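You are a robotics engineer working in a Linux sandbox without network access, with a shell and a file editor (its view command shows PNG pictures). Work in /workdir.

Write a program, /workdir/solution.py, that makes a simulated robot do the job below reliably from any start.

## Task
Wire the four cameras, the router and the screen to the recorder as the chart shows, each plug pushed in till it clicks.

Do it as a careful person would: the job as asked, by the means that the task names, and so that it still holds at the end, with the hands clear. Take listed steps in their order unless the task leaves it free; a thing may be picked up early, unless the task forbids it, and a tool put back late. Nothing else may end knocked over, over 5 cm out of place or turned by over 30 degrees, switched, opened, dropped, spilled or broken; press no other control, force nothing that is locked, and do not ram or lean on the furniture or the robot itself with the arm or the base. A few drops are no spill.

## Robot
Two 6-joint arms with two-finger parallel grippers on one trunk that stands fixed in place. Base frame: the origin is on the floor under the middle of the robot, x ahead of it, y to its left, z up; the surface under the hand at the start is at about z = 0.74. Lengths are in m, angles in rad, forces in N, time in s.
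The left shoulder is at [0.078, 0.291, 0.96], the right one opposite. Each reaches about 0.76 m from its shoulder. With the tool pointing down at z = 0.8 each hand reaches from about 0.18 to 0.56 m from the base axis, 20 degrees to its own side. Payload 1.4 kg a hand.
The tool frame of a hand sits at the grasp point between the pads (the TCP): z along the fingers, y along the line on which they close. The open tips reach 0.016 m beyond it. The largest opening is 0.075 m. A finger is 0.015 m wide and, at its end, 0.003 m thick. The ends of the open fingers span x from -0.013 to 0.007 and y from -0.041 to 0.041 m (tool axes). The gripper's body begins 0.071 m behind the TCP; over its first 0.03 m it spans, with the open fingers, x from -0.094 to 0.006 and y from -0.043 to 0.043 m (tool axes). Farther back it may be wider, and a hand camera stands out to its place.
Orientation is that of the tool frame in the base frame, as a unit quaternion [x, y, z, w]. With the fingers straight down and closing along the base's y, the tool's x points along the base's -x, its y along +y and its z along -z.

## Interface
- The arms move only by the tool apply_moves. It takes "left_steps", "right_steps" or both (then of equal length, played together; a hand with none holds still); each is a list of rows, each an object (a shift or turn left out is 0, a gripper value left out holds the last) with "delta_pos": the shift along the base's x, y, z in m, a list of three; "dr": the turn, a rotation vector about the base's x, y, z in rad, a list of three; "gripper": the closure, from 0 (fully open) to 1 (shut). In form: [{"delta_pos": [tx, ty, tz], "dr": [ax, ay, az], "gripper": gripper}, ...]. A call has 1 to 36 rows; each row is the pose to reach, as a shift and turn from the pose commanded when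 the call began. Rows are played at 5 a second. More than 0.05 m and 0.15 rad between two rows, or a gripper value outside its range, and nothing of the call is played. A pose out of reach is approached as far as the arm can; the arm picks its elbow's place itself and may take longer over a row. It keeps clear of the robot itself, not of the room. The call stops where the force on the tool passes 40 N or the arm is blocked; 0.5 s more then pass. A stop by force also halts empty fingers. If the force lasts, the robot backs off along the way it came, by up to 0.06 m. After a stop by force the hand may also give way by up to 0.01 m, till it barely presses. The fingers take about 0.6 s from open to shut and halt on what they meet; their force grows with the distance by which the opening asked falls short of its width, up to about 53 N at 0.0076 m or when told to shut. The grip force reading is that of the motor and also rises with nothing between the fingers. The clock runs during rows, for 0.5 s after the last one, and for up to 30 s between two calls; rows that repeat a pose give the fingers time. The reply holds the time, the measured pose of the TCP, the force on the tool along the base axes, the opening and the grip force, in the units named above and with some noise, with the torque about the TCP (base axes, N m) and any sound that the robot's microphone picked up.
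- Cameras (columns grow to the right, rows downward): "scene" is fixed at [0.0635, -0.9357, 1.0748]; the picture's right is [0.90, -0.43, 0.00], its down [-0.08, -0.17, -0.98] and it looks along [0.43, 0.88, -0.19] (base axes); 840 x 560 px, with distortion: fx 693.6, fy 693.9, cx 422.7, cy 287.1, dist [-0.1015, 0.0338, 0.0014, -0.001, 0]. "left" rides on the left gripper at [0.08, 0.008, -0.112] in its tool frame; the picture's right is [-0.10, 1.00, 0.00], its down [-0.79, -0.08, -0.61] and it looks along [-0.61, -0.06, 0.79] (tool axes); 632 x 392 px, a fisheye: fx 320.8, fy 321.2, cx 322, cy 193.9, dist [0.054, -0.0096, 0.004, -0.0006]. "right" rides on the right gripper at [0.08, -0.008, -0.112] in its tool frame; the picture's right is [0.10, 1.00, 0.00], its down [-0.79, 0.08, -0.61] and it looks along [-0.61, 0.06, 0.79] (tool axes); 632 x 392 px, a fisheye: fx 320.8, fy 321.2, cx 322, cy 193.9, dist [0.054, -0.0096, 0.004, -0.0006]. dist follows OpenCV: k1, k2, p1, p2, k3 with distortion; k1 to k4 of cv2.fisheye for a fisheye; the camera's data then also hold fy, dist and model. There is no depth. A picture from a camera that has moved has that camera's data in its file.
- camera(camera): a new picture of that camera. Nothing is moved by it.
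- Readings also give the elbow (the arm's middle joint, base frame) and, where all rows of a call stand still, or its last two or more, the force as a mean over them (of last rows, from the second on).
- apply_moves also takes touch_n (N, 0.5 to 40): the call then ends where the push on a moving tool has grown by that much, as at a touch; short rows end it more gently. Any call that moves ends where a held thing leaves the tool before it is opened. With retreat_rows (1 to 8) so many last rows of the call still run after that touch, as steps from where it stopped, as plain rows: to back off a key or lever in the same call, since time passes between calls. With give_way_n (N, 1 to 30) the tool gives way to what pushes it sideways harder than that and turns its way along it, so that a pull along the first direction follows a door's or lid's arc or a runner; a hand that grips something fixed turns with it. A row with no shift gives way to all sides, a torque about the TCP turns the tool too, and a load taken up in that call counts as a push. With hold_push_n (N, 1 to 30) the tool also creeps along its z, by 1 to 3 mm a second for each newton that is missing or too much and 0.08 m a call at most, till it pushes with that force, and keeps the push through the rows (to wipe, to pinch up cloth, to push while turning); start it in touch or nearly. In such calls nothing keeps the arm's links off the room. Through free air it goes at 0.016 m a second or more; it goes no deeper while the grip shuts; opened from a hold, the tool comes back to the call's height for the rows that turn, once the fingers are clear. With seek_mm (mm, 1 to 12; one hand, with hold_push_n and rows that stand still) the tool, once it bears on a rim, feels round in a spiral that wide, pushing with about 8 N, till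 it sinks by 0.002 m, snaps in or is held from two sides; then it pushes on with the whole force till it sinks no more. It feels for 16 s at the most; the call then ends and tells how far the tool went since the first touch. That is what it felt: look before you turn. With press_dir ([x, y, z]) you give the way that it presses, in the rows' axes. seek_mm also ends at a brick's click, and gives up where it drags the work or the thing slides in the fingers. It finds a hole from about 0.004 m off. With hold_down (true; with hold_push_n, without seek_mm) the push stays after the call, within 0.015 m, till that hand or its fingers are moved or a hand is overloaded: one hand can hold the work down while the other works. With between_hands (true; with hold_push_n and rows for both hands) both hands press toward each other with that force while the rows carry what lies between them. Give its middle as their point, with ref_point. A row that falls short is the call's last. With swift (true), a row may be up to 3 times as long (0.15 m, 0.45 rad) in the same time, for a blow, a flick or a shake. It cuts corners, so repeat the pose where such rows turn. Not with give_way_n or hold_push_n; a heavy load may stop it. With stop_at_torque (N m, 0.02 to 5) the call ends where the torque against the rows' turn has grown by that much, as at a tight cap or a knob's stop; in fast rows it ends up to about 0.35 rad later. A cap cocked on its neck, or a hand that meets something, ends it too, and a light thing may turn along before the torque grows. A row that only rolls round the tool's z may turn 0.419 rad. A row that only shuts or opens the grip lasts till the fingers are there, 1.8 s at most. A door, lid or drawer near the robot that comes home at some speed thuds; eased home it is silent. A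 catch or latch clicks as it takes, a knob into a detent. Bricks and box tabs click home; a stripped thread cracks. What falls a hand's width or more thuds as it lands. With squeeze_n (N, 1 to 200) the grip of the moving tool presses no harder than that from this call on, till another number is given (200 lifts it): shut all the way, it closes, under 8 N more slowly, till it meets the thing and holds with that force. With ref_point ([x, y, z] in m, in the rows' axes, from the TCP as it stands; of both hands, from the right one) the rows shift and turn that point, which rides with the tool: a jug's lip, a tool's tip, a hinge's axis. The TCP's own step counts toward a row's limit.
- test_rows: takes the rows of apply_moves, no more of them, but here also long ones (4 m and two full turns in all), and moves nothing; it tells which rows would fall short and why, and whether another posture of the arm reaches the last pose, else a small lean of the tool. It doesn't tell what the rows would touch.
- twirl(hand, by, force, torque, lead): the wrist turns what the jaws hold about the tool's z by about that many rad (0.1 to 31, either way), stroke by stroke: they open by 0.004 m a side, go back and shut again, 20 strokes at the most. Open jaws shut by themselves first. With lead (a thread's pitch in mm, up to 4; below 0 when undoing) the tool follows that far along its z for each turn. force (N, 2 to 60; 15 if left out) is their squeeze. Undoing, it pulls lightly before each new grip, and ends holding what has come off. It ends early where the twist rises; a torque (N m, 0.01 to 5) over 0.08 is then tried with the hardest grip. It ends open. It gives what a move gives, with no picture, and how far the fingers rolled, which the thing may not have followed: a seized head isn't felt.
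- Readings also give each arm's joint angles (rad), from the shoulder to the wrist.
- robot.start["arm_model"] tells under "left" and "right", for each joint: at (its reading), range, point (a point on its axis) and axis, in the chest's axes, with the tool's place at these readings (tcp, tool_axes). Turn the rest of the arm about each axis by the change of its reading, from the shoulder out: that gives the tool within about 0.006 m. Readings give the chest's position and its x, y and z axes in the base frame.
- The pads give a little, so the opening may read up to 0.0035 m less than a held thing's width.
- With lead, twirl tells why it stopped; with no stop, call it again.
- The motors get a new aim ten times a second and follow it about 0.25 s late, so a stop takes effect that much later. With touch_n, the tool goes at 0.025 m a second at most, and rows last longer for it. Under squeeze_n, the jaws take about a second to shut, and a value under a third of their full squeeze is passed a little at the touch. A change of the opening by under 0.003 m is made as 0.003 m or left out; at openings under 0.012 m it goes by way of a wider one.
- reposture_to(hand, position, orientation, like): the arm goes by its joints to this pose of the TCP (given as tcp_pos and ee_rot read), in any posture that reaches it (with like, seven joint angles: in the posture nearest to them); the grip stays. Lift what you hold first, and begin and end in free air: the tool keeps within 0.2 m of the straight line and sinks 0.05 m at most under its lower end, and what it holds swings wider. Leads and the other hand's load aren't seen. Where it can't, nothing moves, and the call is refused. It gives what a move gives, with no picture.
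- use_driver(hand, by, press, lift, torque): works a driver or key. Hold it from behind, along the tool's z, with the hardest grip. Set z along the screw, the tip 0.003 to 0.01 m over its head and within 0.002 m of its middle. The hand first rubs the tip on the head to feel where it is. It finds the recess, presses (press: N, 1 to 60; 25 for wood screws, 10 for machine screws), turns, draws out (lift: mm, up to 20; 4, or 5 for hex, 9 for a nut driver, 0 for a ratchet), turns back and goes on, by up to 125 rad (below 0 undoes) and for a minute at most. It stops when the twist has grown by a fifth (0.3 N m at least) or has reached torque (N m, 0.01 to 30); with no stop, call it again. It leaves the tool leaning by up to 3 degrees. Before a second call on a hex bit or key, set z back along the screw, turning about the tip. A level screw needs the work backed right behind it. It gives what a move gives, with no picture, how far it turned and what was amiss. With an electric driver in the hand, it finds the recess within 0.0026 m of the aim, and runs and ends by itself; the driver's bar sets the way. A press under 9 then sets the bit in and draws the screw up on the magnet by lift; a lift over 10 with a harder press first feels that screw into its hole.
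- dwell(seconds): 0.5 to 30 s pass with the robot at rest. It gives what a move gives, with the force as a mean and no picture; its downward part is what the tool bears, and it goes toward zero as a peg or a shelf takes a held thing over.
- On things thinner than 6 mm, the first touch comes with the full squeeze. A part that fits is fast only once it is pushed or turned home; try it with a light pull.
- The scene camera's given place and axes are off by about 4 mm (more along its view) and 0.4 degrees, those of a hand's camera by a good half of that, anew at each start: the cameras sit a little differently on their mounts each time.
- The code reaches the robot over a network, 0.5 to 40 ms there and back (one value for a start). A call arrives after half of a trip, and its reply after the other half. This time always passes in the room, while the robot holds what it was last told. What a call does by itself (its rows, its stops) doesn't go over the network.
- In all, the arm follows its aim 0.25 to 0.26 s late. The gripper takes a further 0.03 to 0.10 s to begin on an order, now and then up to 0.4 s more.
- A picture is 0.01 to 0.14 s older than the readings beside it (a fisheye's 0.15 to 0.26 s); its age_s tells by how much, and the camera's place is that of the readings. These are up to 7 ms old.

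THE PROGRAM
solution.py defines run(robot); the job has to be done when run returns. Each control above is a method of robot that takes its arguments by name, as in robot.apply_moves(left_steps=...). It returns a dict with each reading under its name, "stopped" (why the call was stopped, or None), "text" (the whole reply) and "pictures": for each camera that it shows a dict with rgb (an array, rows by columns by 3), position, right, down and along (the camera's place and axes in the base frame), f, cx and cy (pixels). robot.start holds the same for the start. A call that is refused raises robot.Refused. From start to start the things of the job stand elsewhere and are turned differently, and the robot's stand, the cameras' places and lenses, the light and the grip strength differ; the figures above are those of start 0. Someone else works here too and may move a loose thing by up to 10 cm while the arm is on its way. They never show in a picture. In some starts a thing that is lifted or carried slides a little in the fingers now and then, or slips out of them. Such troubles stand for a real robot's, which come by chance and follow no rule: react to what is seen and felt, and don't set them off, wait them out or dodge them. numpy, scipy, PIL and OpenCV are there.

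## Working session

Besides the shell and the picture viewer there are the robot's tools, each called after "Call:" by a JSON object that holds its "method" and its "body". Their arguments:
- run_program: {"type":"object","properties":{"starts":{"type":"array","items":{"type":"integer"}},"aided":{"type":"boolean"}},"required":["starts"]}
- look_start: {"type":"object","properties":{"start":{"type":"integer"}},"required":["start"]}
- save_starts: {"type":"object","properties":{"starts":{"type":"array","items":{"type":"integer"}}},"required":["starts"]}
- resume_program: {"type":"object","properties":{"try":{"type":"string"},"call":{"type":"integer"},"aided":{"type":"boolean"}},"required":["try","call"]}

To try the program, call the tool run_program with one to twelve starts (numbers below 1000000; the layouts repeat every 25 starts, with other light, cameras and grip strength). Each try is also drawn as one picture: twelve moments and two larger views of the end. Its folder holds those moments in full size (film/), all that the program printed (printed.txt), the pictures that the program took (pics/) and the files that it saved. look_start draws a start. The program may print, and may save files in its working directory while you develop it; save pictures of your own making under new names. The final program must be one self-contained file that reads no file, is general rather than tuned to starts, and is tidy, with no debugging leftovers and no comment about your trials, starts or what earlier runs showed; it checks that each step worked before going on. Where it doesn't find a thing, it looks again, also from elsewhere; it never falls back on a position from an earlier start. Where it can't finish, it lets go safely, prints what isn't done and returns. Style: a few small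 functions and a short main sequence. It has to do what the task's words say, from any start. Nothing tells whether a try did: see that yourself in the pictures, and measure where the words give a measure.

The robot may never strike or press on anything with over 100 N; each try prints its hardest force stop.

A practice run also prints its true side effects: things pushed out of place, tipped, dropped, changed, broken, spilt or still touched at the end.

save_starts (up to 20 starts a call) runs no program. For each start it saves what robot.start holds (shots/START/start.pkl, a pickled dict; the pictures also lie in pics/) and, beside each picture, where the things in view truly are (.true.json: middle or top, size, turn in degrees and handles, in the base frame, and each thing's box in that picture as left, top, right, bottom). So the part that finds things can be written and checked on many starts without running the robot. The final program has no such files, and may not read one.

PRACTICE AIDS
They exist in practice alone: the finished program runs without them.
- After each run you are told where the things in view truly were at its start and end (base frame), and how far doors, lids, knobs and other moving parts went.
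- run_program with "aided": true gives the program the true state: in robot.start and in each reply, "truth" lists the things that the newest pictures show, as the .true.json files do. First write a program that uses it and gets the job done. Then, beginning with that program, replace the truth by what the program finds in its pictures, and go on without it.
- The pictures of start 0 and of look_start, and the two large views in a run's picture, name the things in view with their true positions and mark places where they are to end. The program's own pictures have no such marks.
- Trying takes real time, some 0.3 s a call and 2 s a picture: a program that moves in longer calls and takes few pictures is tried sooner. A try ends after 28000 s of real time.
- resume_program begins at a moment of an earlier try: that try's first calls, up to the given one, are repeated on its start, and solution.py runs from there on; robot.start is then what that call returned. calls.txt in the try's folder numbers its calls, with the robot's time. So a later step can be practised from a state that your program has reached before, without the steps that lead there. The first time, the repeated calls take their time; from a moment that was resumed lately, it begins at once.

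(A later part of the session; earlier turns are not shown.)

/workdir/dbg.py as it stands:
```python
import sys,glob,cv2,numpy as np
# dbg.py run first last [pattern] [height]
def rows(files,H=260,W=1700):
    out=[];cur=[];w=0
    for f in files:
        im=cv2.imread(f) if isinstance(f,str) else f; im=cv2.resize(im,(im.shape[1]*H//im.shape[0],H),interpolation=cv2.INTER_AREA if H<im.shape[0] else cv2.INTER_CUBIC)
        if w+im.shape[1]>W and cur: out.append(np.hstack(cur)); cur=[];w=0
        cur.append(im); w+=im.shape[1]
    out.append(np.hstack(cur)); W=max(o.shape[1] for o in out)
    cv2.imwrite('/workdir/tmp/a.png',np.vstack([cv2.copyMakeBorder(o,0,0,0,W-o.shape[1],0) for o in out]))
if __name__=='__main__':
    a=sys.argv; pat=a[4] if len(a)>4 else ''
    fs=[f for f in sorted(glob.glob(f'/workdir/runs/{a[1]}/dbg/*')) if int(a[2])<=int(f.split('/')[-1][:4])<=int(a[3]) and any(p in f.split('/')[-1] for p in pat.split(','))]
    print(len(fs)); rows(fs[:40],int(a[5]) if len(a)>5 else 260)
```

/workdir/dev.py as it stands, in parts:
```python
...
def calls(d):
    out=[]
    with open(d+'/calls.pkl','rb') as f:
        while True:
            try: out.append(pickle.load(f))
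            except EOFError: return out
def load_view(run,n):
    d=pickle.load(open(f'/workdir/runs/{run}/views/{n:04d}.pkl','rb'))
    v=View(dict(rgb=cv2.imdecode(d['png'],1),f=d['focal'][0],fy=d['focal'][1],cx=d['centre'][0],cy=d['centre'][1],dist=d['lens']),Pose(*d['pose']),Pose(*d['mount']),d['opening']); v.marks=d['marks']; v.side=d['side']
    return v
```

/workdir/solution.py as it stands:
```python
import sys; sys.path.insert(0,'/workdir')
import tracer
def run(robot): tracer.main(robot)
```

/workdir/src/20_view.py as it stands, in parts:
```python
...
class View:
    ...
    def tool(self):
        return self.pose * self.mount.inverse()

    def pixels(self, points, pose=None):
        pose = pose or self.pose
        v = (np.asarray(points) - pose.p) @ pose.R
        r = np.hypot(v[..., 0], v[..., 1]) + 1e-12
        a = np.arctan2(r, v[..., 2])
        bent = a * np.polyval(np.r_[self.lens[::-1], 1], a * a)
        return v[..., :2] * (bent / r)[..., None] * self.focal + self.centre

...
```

View /workdir/start0/pics/000_scene.png

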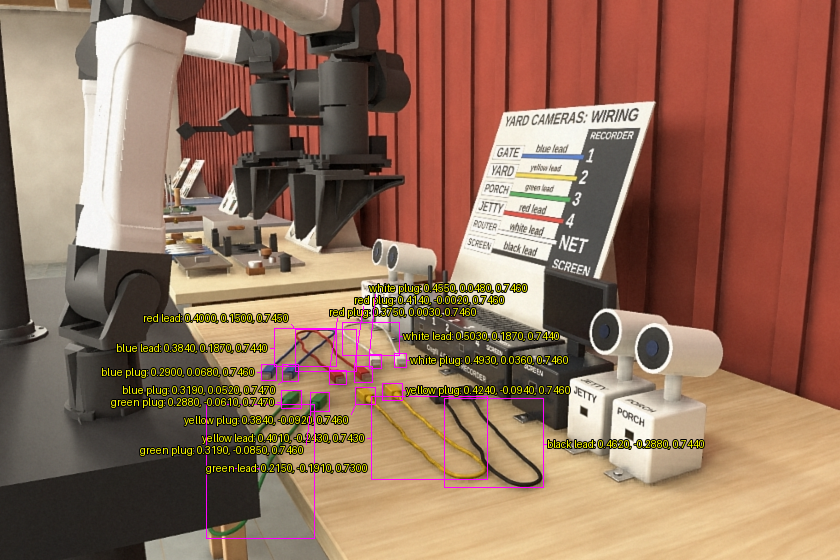

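```bash
cd /workdir && ls runs/012_start9 runs/012_start9/film | head -60; grep -v strain runs/012_start9/out.txt | cut -c1-200 | head -90
```

```text
runs/012_start9:
calls.pkl
calls.txt
dbg
film
film.png
out.txt
pics
printed.txt
solution.py
state_1007.pkl
state_1072.pkl
state_1118.pkl
state_1152.pkl
state_16.pkl
state_310.pkl
state_366.pkl
state_399.pkl
state_619.pkl
state_702.pkl
state_730.pkl
state_835.pkl
state_957.pkl
views

runs/012_start9/film:
00_0s.png
01_51s.png
02_103s.png
03_167s.png
04_264s.png
05_407s.png
06_665s.png
07_819s.png
08_1011s.png
09_1253s.png
10_1544s.png
11_1872s.png
[   9   18.3] devices left True [ -2.4  -2.2  19.4 -76.3 -21.6  18.2 559.5 -49.5 735.5]
[  16   30.8] devices right True [ -0.5   0.8  15.5 -39.9   6.3 -82.7 554.4 -42.5 739.6]
[  16   30.8] ===== 0 ('white', 'ROUTER') {} resume at 16
[  18   33.9] spot white marks 15 ['[-76.6  34.7   5.7] -105 q0.91', '[-38.2  25.    6.1] -102 q0.90']
[  18   33.9] grasp left grip [-5.5  0.  11.5] tilt 0.30 rev False lean 0.2 open 0.024 leeway 0.46 room 0.009
[  18   33.9] move failed left [-80.  25.  90.] ypr[ 78.3  14.3 180. ]
[  20   39.8] spot white marks 9 ['[-39.   24.4   5.3] -104 q0.92', '[-78.   34.4   5.4] -104 q0.85']
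[  20   39.8] grasp left grip [-5.5  0.  11.5] tilt 0.30 rev False lean 0.2 open 0.034 leeway 0.47 room 0.005
[  22   43.6] refined [-38.9  24.    4.9] ypr[-105.1   -3.4    2.3] 0.85 marks 4
[  24   47.0] shut 0.0153 55.6 grip [-3.3  0.  19.3] ypr[ 0.  25.8  0. ]
[  27   51.3] measure True 0.61 marks 8 w 0.0153 grip [-7.4  2.9 19. ] ypr[-0.3 30.1 -1.6] nose [-110.3    9.9   66.3]
[  31   58.2] laid [-145.7    1.5   45.2] ypr[-45.8   0.5  -0.1]
[  33   60.8] spot white marks 15 ['[-158.3   -7.9    6.5] -76 q0.89']
[  35   62.8] spot white marks 18 ['[-76.6  22.2   5.6] -66 q0.91', '[-158.4   -9.5    5.6] -76 q0.90']
[  35   62.8] grasp left grip [-16.2   0.    8.8] tilt 0.75 rev False lean 0 open 0.034 leeway 1.17 room 0.044
[  37   67.2] spot white marks 9 ['[-77.7  21.3   4.3] -68 q0.93', '[-162.3  -13.2    6.2] -76 q0.59']
[  37   67.2] grasp left grip [-10.2   0.    8.8] tilt 0.75 rev False lean 0 open 0.034 leeway 1.13 room 0.044
[  39   71.9] refined [-78.7  22.8   7.2] ypr[-68.7   2.6  -1.5] 0.76 marks 6
[  41   75.2] shut 0.0151 55.5 grip [-12.2   0.    9.6] ypr[ 0.  0. -0.]
[  44   79.1] measure True 0.76 marks 7 w 0.0151 grip [-18.9   0.1  12.9] ypr[1.2 4.6 1.5] nose [-100.8   11.1   55.4]
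[  46   82.0] measure True 0.74 marks 17 w 0.0151 grip [-16.4   0.2  13.4] ypr[ 0.3 12.6  1.1] nose [-26.8 199.5  47.6]
[  48   84.9] measure True 0.80 marks 17 w 0.0151 grip [-14.   -0.3  10.9] ypr[1.4 6.3 0.6] nose [ -9.9 201.2  42.9]
[  50   87.9] measure True 0.79 marks 14 w 0.0151 grip [-14.2   0.7  13.2] ypr[-0.2  8.9 -1.4] nose [ -2.6 202.3  43.9]
[  52   90.7] measure True 0.60 marks 17 w 0.0151 grip [-7.8  0.7 16.3] ypr[-0.2 21.9 -1.5] nose [ -7.8 202.   49.6]
[  54   93.8] measure False 0.49 marks 16 w 0.0151 grip [-10.4   0.4  13.9] ypr[ 0.9 13.7 -1.2] nose [ -5.8 202.   46.5]
[  56   96.5] enter False (0, 0) [ 0.7  0.1 -0.1] [-8.7, 1.0, 2.0]
[  59  100.7] measure False 0.41 marks 16 w 0.0151 grip [-10.1   0.4  14.1] ypr[ 1.3 13.5 -1.2] nose [ -3.6 202.6  45.3]
[  61  103.5] enter False (0, 0.0015) [ 1.1 -0.2  0.8] [-9.7, 0.4, 0.3]
[  64  107.7] measure False 0.39 marks 16 w 0.0151 grip [-10.5   0.6  14.9] ypr[ 0.9 15.1 -1.5] nose [ -3.1 201.7  45. ]
[  66  110.4] enter False (0, -0.0015) [ 0.7  0.1 -3.9] [-6.6, -0.2, 0.4]
[  69  114.5] measure False 0.43 marks 16 w 0.0151 grip [-11.2   0.6  14.9] ypr[ 0.8 13.8 -1.2] nose [ -3.8 201.3  45.1]
[  71  117.3] enter False (0.0015, 0) [ 0.7  2.  -0.6] [-9.7, 1.2, 0.0]
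[  74  121.4] measure False 0.34 marks 15 w 0.0151 grip [-11.8   0.8  15.9] ypr[ 1.5 14.4 -1.8] nose [ -3.1 203.1  45.6]
[  76  124.3] measure False 0.43 marks 16 w 0.0151 grip [-10.7   0.5  14.7] ypr[ 1.  14.8 -1.1] nose [ -4.  202.2  44.9]
[  78  127.0] enter False (-0.0015, 0) [ 0.7 -0.8 -0.1] [-8.1, 1.2, 1.8]
[  79  128.5] FAILED ROUTER
[  83  137.2] laid [-145.7    1.4   50.2] ypr[-0.1  0.4  0.6]
[  85  138.9] spot white marks 16 ['[-150.6  -28.1    6.6] -39 q0.80', '[-133.    -5.6    6.2] -32 q0.78']
[  85  138.9] grasp left grip [-10.2   0.    8.8] tilt 0.75 rev False lean 0 open 0.024 leeway 1.14 room 0.106
[  87  142.0] spot white marks 9 ['[-151.7  -29.9    6.7] -40 q0.79', '[-134.9   -5.8    7.4] -30 q0.63']
[  87  142.0] grasp left grip [-10.2   0.    8.8] tilt 0.75 rev False lean 0 open 0.028 leeway 1.16 room 0.107
[  89  145.8] refined [-135.    -5.4    7.3] ypr[-29.  -12.6  -8.5] 0.42 marks 10
[  91  149.0] shut 0.0122 55.6 grip [-11.1   0.   11.4] ypr[-0.  0. -0.]
[  94  152.7] measure False 0.47 marks 11 w 0.0122 grip [-12.3  -1.6   8.5] ypr[ 4.6 -5.7  0.7] nose [-117.3   -8.4   58.6]
[  98  161.5] laid [-144.1    4.5   61.3] ypr[-22.4  -0.   52.8]
[ 100  164.6] spot white marks 16 ['[-143.2    2.7    6.1] -22 q0.94', '[-145.6  -21.3    6.3] -19 q0.93']
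[ 100  164.6] grasp left grip [-10.2   0.    8.8] tilt 0.75 rev False lean 0 open 0.028 leeway 1.17 room 0.114
[ 102  167.2] spot white marks 9 ['[-142.9    2.     6. ] -23 q0.93', '[-145.   -22.1    5.7] -19 q0.93']
[ 102  167.2] grasp left grip [-10.2   0.    8.8] tilt 0.75 rev False lean 0 open 0.028 leeway 1.17 room 0.114
[ 104  170.8] refined [-143.4    2.3    6.8] ypr[-22.9  -0.3  -0.2] 0.89 marks 9
[ 106  174.0] shut 0.0 43.2 grip [ 1.3 -0.  24.4] ypr[-0.  0. -0.]
white lead to ROUTER: the fingers did not close on the plug alone
[ 110  178.9] spot white marks 15 ['[-145.2   -5.9    6. ] -27 q0.82', '[-140.9  -26.6    5.6] -23 q0.77']
[ 110  178.9] grasp left grip [-16.2   0.    8.8] tilt 0.75 rev False lean 0.2 open 0.028 leeway 1.10 room 0.130
[ 112  182.6] spot white marks 9 ['[-145.2   -6.     6. ] -27 q0.81', '[-141.6  -27.     5.7] -24 q0.74']
[ 112  182.6] grasp left grip [-16.2   0.    8.8] tilt 0.75 rev False lean 0.2 open 0.028 leeway 1.08 room 0.134
[ 114  186.2] refined [-145.8   -5.8    7.3] ypr[-27.2   0.4   1.1] 0.79 marks 10
[ 116  189.4] shut 0.0151 55.5 grip [-16.4   0.   14.6] ypr[-0.  0.  0.]
[ 119  193.1] measure True 0.84 marks 12 w 0.0151 grip [-21.8   0.5  13.3] ypr[-0.   3.  -0.1] nose [-125.8  -19.9   54.9]
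[ 121  196.0] measure True 0.81 marks 19 w 0.0151 grip [-19.6   0.4  16.6] ypr[ 0.3 16.8  0.5] nose [-27.6 203.3  47.6]
[ 123  199.1] measure True 0.80 marks 17 w 0.0151 grip [-20.3   0.6  16.9] ypr[-0.1 15.8  0.5] nose [ -4.  200.   43.2]
[ 125  202.1] measure True 0.81 marks 17 w 0.0151 grip [-22.    0.5  15.4] ypr[0.3 9.1 0.4] nose [ -4.1 201.7  41.3]
[ 127  205.2] measure True 0.74 marks 17 w 0.0151 grip [-15.1   0.4  18.7] ypr[ 1.2 16.1 -0.6] nose [ -8.8 202.   45.6]
[ 129  207.9] enter False (0, 0) [ 2.5 -0.5  1.2] [-6.0, -0.5, 4.2]
[ 132  212.1] measure True 0.76 marks 16 w 0.0151 grip [-15.8   0.8  19.6] ypr[ 0.7 17.1 -1.3] nose [ -2.8 200.4  45.4]
[ 134  215.0] measure True 0.62 marks 17 w 0.0151 grip [-12.1   0.5  20.2] ypr[ 1.4 21.7 -0.9] nose [ -6.5 201.4  47.9]
[ 136  218.0] measure True 0.60 marks 15 w 0.0151 grip [-14.6   0.9  19.8] ypr[ 0.4 18.5 -1.3] nose [ -1.9 202.6  44.1]
[ 138  220.9] measure True 0.60 marks 17 w 0.0151 grip [-12.3   0.4  19.6] ypr[ 1.2 20.5 -0.3] nose [ -5.9 201.1  46.2]
[ 140  223.6] enter False (0, 0.0015) [1.  0.1 0.7] [-9.6, 1.9, 1.2]
[ 143  227.8] measure True 0.67 marks 15 w 0.0151 grip [-14.9   0.8  19.6] ypr[ 0.3 19.2 -0.8] nose [ -2.1 200.9  43.6]
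[ 145  230.7] measure True 0.85 marks 17 w 0.0151 grip [-20.5  -0.   12.9] ypr[1.4 3.8 0.6] nose [ -4.  200.6  39.9]
[ 147  234.0] measure True 0.78 marks 16 w 0.0151 grip [-19.1   0.5  15.5] ypr[ 0.8  8.1 -0.1] nose [ -4.8 203.1  44.2]
[ 149  236.9] measure True 0.78 marks 17 w 0.0151 grip [-16.7   0.7  17.1] ypr[ 0.5 12.5 -0.7] nose [ -5.  201.5  47.1]
[ 151  239.7] enter False (0, -0.0015) [ 2.1  0.5 -5.4] [-8.1, 1.6, 0.3]
[ 154  243.8] measure True 0.71 marks 17 w 0.0151 grip [-12.8   0.7  20.4] ypr[ 0.9 21.5 -1. ] nose [ -5.4 201.8  48.8]
[ 156  246.8] measure True 0.58 marks 16 w 0.0151 grip [-15.1   0.8  19.9] ypr[ 0.4 18.5 -0.9] nose [ -1.7 201.8  44. ]
[ 158  249.5] enter False (0.0015, 0) [ 3.   2.3 -2.1] [-9.2, 1.0, 0.6]
[ 161  253.9] measure True 0.65 marks 16 w 0.0151 grip [-14.3   0.9  19.9] ypr[ 0.4 19.2 -1.1] nose [ -4.5 202.5  45.4]
[ 163  256.6] enter False (-0.0015, 0) [ 2.3 -1.6 -1.7] [-10.5, 1.3, 0.3]
[ 164  258.1] FAILED ROUTER
[ 168  266.7] laid [-162.1   17.    47.2] ypr[-0.1  0.3  0.3]
[ 170  268.4] spot white marks 14 ['[-152.3  -22.4    6.7] -21 q0.91', '[-152.6   14.     6.3] -20 q0.89']
[ 170  268.4] grasp left grip [-10.2   0.    8.8] tilt 0.75 rev False lean 0 open 0.028 leeway 1.11 room 0.124
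[ 172  271.8] spot white marks 9 ['[-152.6   13.5    5.8] -20 q0.93', '[-151.7  -23.4    5.7] -22 q0.87']
[ 172  271.8] grasp left grip [-10.2   0.    8.8] tilt 0.75 rev False lean 0 open 0.028 leeway 1.09 room 0.125
[ 174  275.4] refined [-153.4   13.7    7. ] ypr[-20.8   1.1  -1.1] 0.84 marks 12
[ 176  278.6] shut 0.0151 55.7 grip [-9.5  0.  10.9] ypr[-0.  0. -0.]
[ 179  282.3] measure True 0.86 marks 10 w 0.0151 grip [-11.5   0.5  11. ] ypr[-0.3  1.9 -0.3] nose [-130.6    9.2   59.5]
[ 181  284.8] measure True 0.69 marks 18 w 0.0151 grip [-10.2   0.3  11.6] ypr[ 0.5 12.5 -0.4] nose [-29.5 201.1  46.7]
[ 183  287.9] measure True 0.77 marks 15 w 0.0151 grip [-8.8  1.1 13.6] ypr[-0.8 11.2 -2.7] nose [ -5.7 200.6  42.2]
```

```bash
cd /workdir && grep -l seek_mm runs/*/solution.py *.py; grep -h -i "seek" runs/0*/calls.txt | cut -c1-250 | head; head -c 1500 runs/012_start9/calls.txt; for r in 0 4 9; do grep -E "press|enter" runs/012_start$r/out.txt | awk '{print $3,$4,$5}' | grep -oE "(press|enter) (True|False)" | sort | uniq -c; done
```

```text
runs/006_start9/solution.py
1 2.4 s apply_moves
2 4.5 s apply_moves
3 7.1 s apply_moves
4 7.1 s camera
5 12.4 s apply_moves
6 12.4 s camera
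7 15.5 s apply_moves
8 15.5 s camera
9 18.3 s apply_moves
10 20.3 s apply_moves
11 20.3 s camera
12 25.0 s apply_moves
13 25.0 s camera
14 28.3 s apply_moves
15 28.3 s camera
16 30.8 s apply_moves
17 33.9 s apply_moves
18 33.9 s camera
19 39.8 s apply_moves
20 39.8 s camera
21 43.6 s apply_moves
22 43.6 s camera
23 45.7 s apply_moves
24 47.0 s apply_moves
25 48.6 s apply_moves
26 51.3 s apply_moves
27 51.3 s camera
28 54.1 s apply_moves
29 55.6 s apply_moves
30 56.7 s apply_moves
31 58.2 s apply_moves
32 60.8 s apply_moves
33 60.8 s camera
34 62.8 s apply_moves
35 62.8 s camera
36 67.2 s apply_moves
37 67.2 s camera
38 71.9 s apply_moves
39 71.9 s camera
40 73.9 s apply_moves
41 75.2 s apply_moves
42 76.8 s apply_moves
43 79.1 s apply_moves
44 79.1 s camera
45 82.0 s apply_moves
46 82.0 s camera
47 84.9 s apply_moves
48 84.9 s camera
49 87.9 s apply_moves
50 87.9 s camera
51 90.7 s apply_moves
52 90.8 s camera
53 93.8 s apply_moves
54 93.8 s camera
55 96.5 s apply_moves
56 96.5 s camera
57 98.0 s apply_moves
58 100.7 s apply_moves
59 100.8 s camera
60 103.5 s apply_moves
61 103.5 s camera
62 104.9 s apply_moves
63 107.7 s apply_moves
64 107.7 s camera
65 110.4 s apply_moves
66 110.4 s camera
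67 111.8 s apply_moves
68 114.5 s apply_moves
69 114.5 s camera
70 117.3 s apply_moves
71 117.3 s camera
72 118.7 s apply_moves
73 121.4 s apply_moves
74 121.5 s camera
75 124.3      5 enter False
     15 enter True
     10 press False
      5 press True
      2 enter False
      8 enter True
      5 press False
      3 press True
     22 enter False
     18 enter True
     12 press False
      6 press True
```

```bash
cd /workdir && grep -E "strain|press|enter True|snap|=====|shut" runs/012_start9/out.txt | cut -c1-150 | sed -n 1,110p
```

```text
[  16   30.8] ===== 0 ('white', 'ROUTER') {} resume at 16
[  24   47.0] shut 0.0153 55.6 grip [-3.3  0.  19.3] ypr[ 0.  25.8  0. ]
[  41   75.2] shut 0.0151 55.5 grip [-12.2   0.    9.6] ypr[ 0.  0. -0.]
[  91  149.0] shut 0.0122 55.6 grip [-11.1   0.   11.4] ypr[-0.  0. -0.]
[ 106  174.0] shut 0.0 43.2 grip [ 1.3 -0.  24.4] ypr[-0.  0. -0.]
[ 116  189.4] shut 0.0151 55.5 grip [-16.4   0.   14.6] ypr[-0.  0.  0.]
[ 176  278.6] shut 0.0151 55.7 grip [-9.5  0.  10.9] ypr[-0.  0. -0.]
[ 214  332.7]    strain [ -11.    3.  -23. -101.   15.   -5.] [-1.1, -1.3, 0.2] tcp [-30.7 202.4  56.6]
[ 228  354.5] shut 0.0151 56.1 grip [-9.5  0.  11.1] ypr[ 0.  0. -0.]
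[ 239  369.4] enter True (0, 0) [ 4.1 -0.   1.1] [-9.6, 0.8, 2.6]
[ 240  370.7]    strain [ -22.   15.  -46. -153.   17.   11.] [-12.2, 1.5, 3.0] tcp [-32.7 202.5  58.3]
[ 241  371.8]    strain [ -27.    8.  -58. -216.   30.   11.] [-16.9, 2.0, 2.7] tcp [-32.7 202.6  57.8]
[ 242  372.9]    strain [ -31.    1.  -70. -281.   44.    9.] [-16.9, 0.4, 3.0] tcp [-32.7 202.9  57.4]
[ 243  374.1]    strain [ -36.   -7.  -80. -347.   59.   11.] [-24.4, 1.9, 1.9] tcp [-32.8 202.9  56.4]
[ 244  375.2]    strain [ -40.  -13.  -93. -411.   71.    9.] [-25.0, 0.9, 2.1] tcp [-33.1 203.2  55.9]
[ 245  376.3]    strain [ -45.  -18. -108. -471.   85.    9.] [-20.1, -0.6, 3.4] tcp [-33.1 203.4  55.6]
[ 246  377.8] press False [6.  2.1 1.1]
[ 251  384.8] enter True (0, 0.0015) [ 3.9 -0.1  0.6] [-7.5, 0.1, 1.3]
[ 252  386.0]    strain [ -20.    8.  -45. -141.   14.   -5.] [-11.1, -0.7, 4.1] tcp [-31.7 202.6  58.1]
[ 253  387.1]    strain [ -26.   -1.  -53. -208.   26.   -3.] [-23.2, 4.6, 5.0] tcp [-31.7 202.3  57. ]
[ 254  388.3]    strain [ -30.   -7.  -65. -273.   40.   -0.] [-20.5, 1.1, 3.7] tcp [-31.7 202.6  57. ]
[ 255  389.4]    strain [ -34.  -14.  -77. -335.   53.   -0.] [-22.7, 1.4, 6.0] tcp [-31.6 202.6  56.2]
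[ 256  390.5]    strain [ -39.  -22.  -87. -400.   67.    1.] [-31.6, 2.5, 2.2] tcp [-31.3 202.8  55.7]
[ 257  391.6]    strain [ -44.  -29. -101. -461.   79.    3.] [-30.6, 1.3, 6.5] tcp [-31.4 203.1  54.8]
[ 258  392.8] press False [6.3 1.8 1. ]
[ 263  399.8] enter True (0, -0.0015) [ 5.8 -0.1  0.7] [-7.7, 1.1, 0.6]
[ 264  401.0]    strain [ -21.   -1.  -49. -122.   -5.   -4.] [-15.7, 1.5, 3.0] tcp [-31.2 202.3  57.5]
[ 265  402.2]    strain [ -24.  -10.  -53. -194.   11.   -2.] [-17.6, 1.4, 3.4] tcp [-30.8 202.6  57.2]
[ 266  403.3]    strain [ -29.  -15.  -67. -255.   23.   -1.] [-19.8, 0.3, 2.1] tcp [-31.2 202.5  56.6]
[ 267  404.4]    strain [ -34.  -23.  -79. -316.   36.    1.] [-23.7, 1.5, 4.1] tcp [-31.1 202.6  55.6]
[ 268  405.5]    strain [ -38.  -29.  -92. -376.   50.    2.] [-23.7, 0.1, 4.2] tcp [-31.1 202.8  55.3]
[ 269  406.7]    strain [ -43.  -36. -103. -439.   61.    4.] [-30.3, 2.9, 2.9] tcp [-31.  203.1  54.8]
[ 270  408.0] press False [7.9 1.7 1.4]
[ 275  415.2] enter True (0.0015, 0) [ 7.2 -0.1  0.7] [-2.7, -1.0, -4.1]
[ 276  416.4]    strain [ -15.  -10.  -48. -106.   -5.    5.] [-14.5, 1.9, -0.1] tcp [-30.6 203.2  57.3]
[ 277  417.6]    strain [ -19.  -16.  -56. -173.    8.    6.] [-12.2, -1.2, 1.0] tcp [-30.5 203.2  57.2]
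[ 278  418.7]    strain [ -24.  -24.  -66. -238.   20.    5.] [-18.4, 1.5, 0.1] tcp [-30.7 203.2  56.5]
[ 279  419.8]    strain [ -29.  -31.  -79. -298.   34.    6.] [-19.8, 1.4, 1.2] tcp [-30.7 203.   55.8]
[ 280  420.9]    strain [ -34.  -38.  -90. -361.   46.    5.] [-27.5, 2.2, 0.1] tcp [-30.8 203.4  55. ]
[ 281  422.0]    strain [ -39.  -46. -101. -424.   57.    5.] [-25.4, 1.5, 2.9] tcp [-30.8 203.4  54.2]
[ 282  423.6] press False [8.4 1.7 1.5]
[ 287  430.7] enter True (-0.0015, 0) [ 6.6 -0.2  0.8] [-0.5, 1.4, -6.2]
[ 288  432.2]    strain [ -11.  -16.  -42. -107.  -10.    6.] [-6.7, 0.8, -2.4] tcp [-30.5 203.6  58. ]
[ 289  433.5]    strain [ -17.  -24.  -51. -172.    2.    6.] [-8.1, 0.6, -1.3] tcp [-30.7 203.4  57.3]
[ 290  434.6]    strain [ -21.  -32.  -63. -234.   14.    6.] [-19.3, 2.2, 0.4] tcp [-30.7 203.7  56.3]
[ 291  435.8]    strain [ -26.  -37.  -75. -296.   28.    6.] [-18.7, 1.2, -2.0] tcp [-30.8 203.5  56.2]
[ 292  436.9]    strain [ -30.  -44.  -88. -358.   40.    7.] [-24.6, 1.4, -1.8] tcp [-31.  204.   55.3]
[ 293  438.0]    strain [ -35.  -52. -100. -417.   53.    7.] [-27.3, 3.6, -0.5] tcp [-30.8 204.1  54.6]
[ 294  439.6] press False [7.8 2.5 1.7]
[ 308  469.0] shut 0.0 43.2 grip [-12.2  -0.   27.7] ypr[ 0.  0. -0.]
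[ 310  472.1] ===== 1 ('white', 'NET') {} resume at 310
[ 318  485.2] shut 0.0148 56.0 grip [-8.5  0.  17.8] ypr[-0.  0. -0.]
[ 344  520.5] enter True (0, 0.0015) [4.  0.1 0.5] [-8.6, 2.6, 0.7]
[ 345  521.8]    strain [ -24.   -8.  -12. -162.   53.   -3.] [-13.2, 3.7, 2.0] tcp [-27.2 115.5  64. ]
[ 346  522.9]    strain [ -33.  -14.  -22. -225.   74.   -4.] [-15.7, 1.7, 1.1] tcp [-27.4 115.3  63.6]
[ 347  524.0]    strain [ -40.  -20.  -33. -287.   96.   -5.] [-16.2, 0.6, 0.6] tcp [-27.4 115.4  63.2]
[ 348  525.1]    strain [ -48.  -27.  -44. -346.  116.   -7.] [-21.5, 4.1, 2.5] tcp [-27.  115.6  62.3]
[ 349  526.2]    strain [ -56.  -34.  -54. -408.  136.   -6.] [-22.0, 0.0, 0.6] tcp [-26.8 115.7  61.6]
[ 350  527.4]    strain [ -64.  -40.  -65. -465.  156.   -6.] [-23.6, 2.4, 0.1] tcp [-26.3 115.8  61.1]
[ 351  528.5]    strain [ -72.  -45.  -77. -526.  176.   -5.] [-18.6, -3.5, 0.7] tcp [-26.3 115.9  60.8]
[ 352  529.7] press False [9.8 1.4 1.2]
[ 357  536.9] enter True (0, -0.0015) [8.4 0.2 0. ] [-2.1, -0.8, -3.0]
[ 358  538.2]    strain [ -23.  -10.  -20. -126.   37.  -12.] [-8.8, 0.2, 2.7] tcp [-25.7 117.   63.1]
[ 359  539.3]    strain [ -32.  -17.  -32. -182.   54.  -12.] [-11.6, 0.4, 2.4] tcp [-25.9 117.1  62. ]
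[ 360  540.4]    strain [ -40.  -24.  -43. -239.   73.   -9.] [-15.8, 1.1, 1.0] tcp [-25.7 117.   61.4]
[ 361  541.6]    strain [ -47.  -28.  -56. -292.   93.   -9.] [-11.4, -2.1, 1.3] tcp [-25.7 116.6  61.1]
   [#362 t=542.8] {'heard': 'snap'}
[ 362  542.8]    strain [ -54.  -41.  -66. -330.  107.   -6.] [-17.6, -0.2, -0.7] tcp [-22.2 115.6  60.2]
[ 363  544.3] press True [15.5  1.   2.4]
[ 367  547.3] ===== 2 ('black', 'MONITOR') {} resume at 366
[ 376  566.0] shut 0.019 55.7 grip [-8.3  0.   8.3] ypr[ 0.  0. -0.]
[ 389  584.9] enter True (0, 0) [ 3.9  0.4 -0.6] [-7.8, 0.4, 4.2]
[ 390  586.1]    strain [  -6.   11.  -60. -143.    5.   -3.] [-16.4, -1.0, 3.2] tcp [ -27.6 -209.3   53.1]
[ 391  587.2]    strain [  -7.    2.  -73. -200.   10.   -5.] [-14.5, -0.6, 3.6] tcp [ -26.8 -209.1   52.4]
[ 392  588.3]    strain [ -10.   -4.  -86. -263.   12.   -6.] [-16.8, -1.7, 2.1] tcp [ -26.9 -209.3   52.2]
[ 393  589.5]    strain [ -12.  -12. -101. -324.   16.   -6.] [-20.2, -0.6, 2.9] tcp [ -27.  -209.5   51.5]
[ 394  590.6]    strain [ -14.  -20. -114. -384.   18.   -6.] [-21.7, -1.5, 0.7] tcp [ -26.5 -209.4   51. ]
   [#395 t=591.7] {'heard': 'snap'}
[ 395  591.7]    strain [ -16.  -33. -129. -423.   22.   -6.] [-22.3, -0.3, -0.4] tcp [ -23.6 -209.2   49.9]
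[ 396  593.4] press True [11.4  0.9  0.3]
[ 400  596.4] ===== 3 ('black', 'SCREEN') {} resume at 399
[ 410  611.4] shut 0.0192 55.9 grip [-15.6   0.   11.3] ypr[ 0.  0. -0.]
[ 439  655.0] shut 0.019 56.5 grip [-11.6   0.    8.4] ypr[-0.  0. -0.]
[ 483  720.9] shut 0.019 55.7 grip [-13.5  -0.   13.5] ypr[-0.  0.  0.]
[ 494  736.2] enter True (0, 0) [5.4 0.1 0.6] [-9.2, -1.4, 1.3]
[ 495  737.6]    strain [ -20.    8.  -50. -148.   33.   -3.] [-10.2, -1.6, 1.7] tcp [ -31.7 -114.8   59.3]
[ 496  738.8]    strain [ -25.    1.  -63. -209.   44.   -5.] [-16.2, -1.8, 2.3] tcp [ -31.9 -114.8   58.8]
[ 497  739.9]    strain [ -29.   -5.  -76. -269.   58.   -7.] [-18.1, -1.4, 1.6] tcp [ -32.4 -114.8   58.1]
[ 498  741.0]    strain [ -35.  -10.  -90. -329.   70.   -9.] [-20.6, -1.5, 1.0] tcp [ -32.7 -114.8   57.7]
[ 499  742.1]    strain [ -39.  -17. -103. -389.   83.   -7.] [-22.5, -1.3, 2.7] tcp [ -32.8 -114.9   57.2]
[ 500  743.3]    strain [ -44.  -23. -116. -450.   96.  -10.] [-25.6, -1.0, 2.1] tcp [ -32.9 -115.1   56.9]
[ 501  744.8] press False [ 5.3 -1.9  1.2]
[ 512  760.7] enter True (0, 0.0015) [5.  0.4 0.7] [-8.7, -0.7, 2.5]
[ 514  763.2]    strain [ -16.   -0.  -54. -160.   27.   -2.] [-17.9, -2.1, 0.0] tcp [ -31.9 -114.3   59. ]
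[ 515  764.3]    strain [ -21.   -9.  -64. -222.   38.   -5.] [-21.6, -3.1, 3.8] tcp [ -31.9 -114.3   58. ]
[ 516  765.4]    strain [ -26.  -14.  -77. -284.   50.   -5.] [-25.2, -3.2, 3.8] tcp [ -32.  -114.6   58.1]
[ 517  766.6]    strain [ -31.  -21.  -90. -344.   61.   -7.] [-29.5, -5.4, 6.1] tcp [ -32.6 -114.7   57. ]
[ 518  767.7]    strain [ -35.  -28. -101. -406.   75.   -9.] [-34.6, -4.2, 5.0] tcp [ -32.4 -114.9   56.7]
[ 519  768.8]    strain [ -40.  -34. -115. -465.   86.  -10.] [-32.3, -2.9, 3.9] tcp [ -32.8 -115.    56.1]
[ 520  769.5] press False [ 5.7 -1.7  1.2]
[ 527  779.5] enter True (0, -0.0015) [5.5 0.2 0.1] [-8.9, -1.7, 2.5]
[ 528  780.9]    strain [ -13.    1.  -46. -138.   22.   -1.] [-12.3, -1.5, 5.4] tcp [ -32.  -114.4   58.3]
[ 529  782.0]    strain [ -18.   -5.  -59. -197.   34.   -2.] [-14.4, -0.9, 5.9] tcp [ -32.2 -114.6   57.8]
[ 530  783.2]    strain [ -23.  -12.  -71. -260.   47.   -5.] [-18.7, -0.3, 4.7] tcp [ -32.3 -114.6   57.3]
[ 531  784.3]    strain [ -28.  -19.  -83. -322.   58.   -7.] [-28.5, -2.8, 5.3] tcp [ -32.6 -114.6   56.6]
[ 532  785.4]    strain [ -34.  -27.  -97. -375.   66.  -12.] [-23.0, -1.4, 3.9] tcp [ -32.  -114.7   55.8]
[ 533  786.5]    strain [ -38.  -33. -109. -435.   80.  -12.] [-30.3, -2.5, 5.8] tcp [ -31.8 -114.8   55.4]
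[ 534  787.8] press False [ 7.7 -0.9  0.5]
[ 539  794.9] enter True (0.0015, 0) [ 6.7 -0.1  0.1] [3.3, 0.8, -5.4]
[ 541  797.5]    strain [ -12.  -14.  -52. -135.   20.  -18.] [-7.8, 0.0, -3.4] tcp [ -31.1 -115.1   57.9]
```

```bash
cd /workdir && cat t11.py; for r in 0 4 9; do grep -A1 -E "shut" runs/012_start$r/out.txt | grep -A1 -E "shut.*ypr\[ *-?0\. +[1-9]" | cut -c1-110 | sed "s/^/$r /"; done; python -c "
from dev import *
import pickle
s=calls('runs/012_start9')[0][2]
print(np.round(s['arm_model']['left']['range'],2).tolist()); print(np.round(s['arm_model']['left']['point'],3).tolist(), s['arm_model']['left']['tcp'])"
```

```text
from dev import *
import glob,dbg,re
def heldim(v,col,P,txt):
    c=v.pixels(v.tool([0,0,.012])); o=np.round(c-(36,42)).astype(int); im=v.rgb[o[1]:o[1]+84,o[0]:o[0]+72,::-1]
    if col=='black': im=(255*(im/255.)**.6).astype(np.uint8)
    im=cv2.resize(im,None,fx=2.6,fy=2.6,interpolation=cv2.INTER_CUBIC)
    for pts,_ in edges_from_behind(shape_of(col)).values():
        for p in (v.pixels(P(pts[::2]))-o+.5)*2.6-.5: cv2.circle(im,tuple(np.round(p).astype(int)),1,(255,0,255),-1)
    im=im[::-1,::-1].copy()
    for k,t in enumerate(txt): cv2.putText(im,t,(3,14+15*k),0,.45,(0,255,0),1)
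    return im
if __name__=='__main__':
  ims=[]
  for run in ('012_start0','012_start9','012_start4'):
    L=open(f'runs/{run}/out.txt').read().split('\n')
    for i,l in enumerate(L):
        if ' shut ' in l and 'measure' in L[i+1] and 'measure' in L[i+2]:
            p,a=[np.array(x.split(),float) for x in re.findall(r'\[([^\]]*)\]',l)[1:]]
            grip=tool_pose(p/1000,0,.75-np.radians(a[1])); s=''
            for k,n in enumerate([int(x[1:5]) for x in L[i+1:i+5] if 'measure' in x]):
                col=glob.glob(f'runs/{run}/dbg/{n:04d}_held_*')[0].split('_')[-1][:-4]
                v=load_view(run,n); E=v.tool*grip.inverse(); P=see_held(v,col,E); d=E.step_to(P); nose=E.inverse()(P((.027,0,0)))*1000
                s+=f' | {nose} p{np.degrees(d[4]):5.1f} %.2f %.2f'%see_held.scores
                if k in(0,2): ims.append(heldim(v,col,P,[f'{run[-1]} {n} p{np.degrees(d[4]):.1f}','%.2f %.2f'%see_held.scores]))
            print(run[-1],n,col[:3],s)
  dbg.rows(ims,218)
0 [  24   45.7] shut 0.015 53.4 grip [-7.1  0.  12. ] ypr[-0.  25.8  0. ]
0 [  27   50.2] measure True 0.64 marks 6 w 0.015 grip [-8.5  0.3 14.6] ypr[ 0.7 31.1 -0.6] nose [-109.5   54.2 
0 --
0 [ 640 1001.4] shut 0.0 41.0 grip [ 12.2   0.  111. ] ypr[-0. 43.  0.]
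0 [ 641 1002.7]    strain [ 136.  -24.  417. -526.  256.  109.] [0.5, 0.2, 0.8] tcp [-266.1  -84.4  111.4]
0 --
0 [ 659 1028.3] shut 0.0 40.8 grip [17.4  0.  47.7] ypr[-0. 43.  0.]
0 [ 660 1029.7]    strain [ 39.  69.  68. -42. 216.  88.] [0.3, 0.1, 0.4] tcp [-298.9 -130.9   62.6]
4 [  24   47.3] shut 0.0154 52.8 grip [-1.9  0.  17.4] ypr[-0.  25.8 -0. ]
4 [  27   51.8] measure True 0.60 marks 7 w 0.0154 grip [-5.3  0.8 16.3] ypr[ 1.3 20.6  1.5] nose [-111.1   48.3
4 --
4 [ 219  329.1] shut 0.0 41.2 grip [14.9  0.  18.9] ypr[-0.  11.5  0. ]
4 white lead to ROUTER: the fingers did not close on the plug alone
4 --
4 [ 331  506.5] shut 0.0 40.8 grip [13.9  0.  19.3] ypr[ 0.  11.5  0. ]
4 white lead to NET: the fingers did not close on the plug alone
4 --
4 [ 512  799.5] shut 0.0 37.0 grip [ 55.9  -0.  107.1] ypr[ 0.  25.8  0. ]
4 [ 513  800.8]    strain [ 207.  389. -256.   88.  -72.  606.] [1.2, 0.1, 0.6] tcp [-152.1  -98.6  116.4]
4 --
4 [ 530  844.0] shut 0.0 40.6 grip [14.1 -0.  89.4] ypr[ 0.  25.8  0. ]
4 [ 531  845.3]    strain [  93.  469. -398.  243.  -90.  675.] [-0.8, -0.7, 1.0] tcp [-176.3  -73.6  103.3]
4 --
4 [ 649 1017.3] shut 0.0 39.7 grip [-25.5  -0.  103.4] ypr[ 0. 43.  0.]
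4 [ 650 1018.6]    strain [ 169.  386. -216.   66.  395.  912.] [0.3, -1.0, 1.9] tcp [-176.2  -94.4  105.5]
9 [  24   47.0] shut 0.0153 55.6 grip [-3.3  0.  19.3] ypr[ 0.  25.8  0. ]
9 [  27   51.3] measure True 0.61 marks 8 w 0.0153 grip [-7.4  2.9 19. ] ypr[-0.3 30.1 -1.6] nose [-110.3    9.9
9 --
9 [ 833 1307.6] shut 0.0 42.7 grip [-15.6  -0.   25.6] ypr[ 0.  11.5  0. ]
9 red lead to 4: the fingers did not close on the plug alone
9 --
9 [ 955 1506.8] shut 0.0 42.7 grip [-5.4  0.  24.7] ypr[ 0. 43.  0.]
9 red lead to JETTY: the fingers did not close on the plug alone
[[-2.58, 3.02], [-1.54, 2.06], [0.0, 0.0], [0.03, 3.05], [-1.54, 1.54], [0.03, 3.11], [-2.06, 2.06]]
[[0.06, 0.3, -0.041], [0.078, 0.29, 0.0], [0.078, 0.29, 0.0], [0.121, 0.267, 0.259], [0.343, 0.148, 0.267], [0.377, 0.13, 0.193], [0.342, 0.148, 0.158]] [0.2964, 0.1485, 0.0273]
```

```bash
cd /workdir && cat > t12.py <<'E'
from dev import *
import dbg
ims=[]
for run,n in (('012_start0',27),('012_start4',27),('012_start9',27),('012_start9',179)):
    v=load_view(run,n); c=v.pixels(v.tool([0,0,.012])); o=np.round(c-(45,55)).astype(int); im=v.rgb[o[1]:o[1]+120,o[0]:o[0]+90,::-1]
    ims.append(cv2.resize(im,None,fx=4,fy=4,interpolation=cv2.INTER_CUBIC)[::-1,::-1].copy())
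dbg.rows(ims,400)
E
python t12.py
```

```text
(no output)
```

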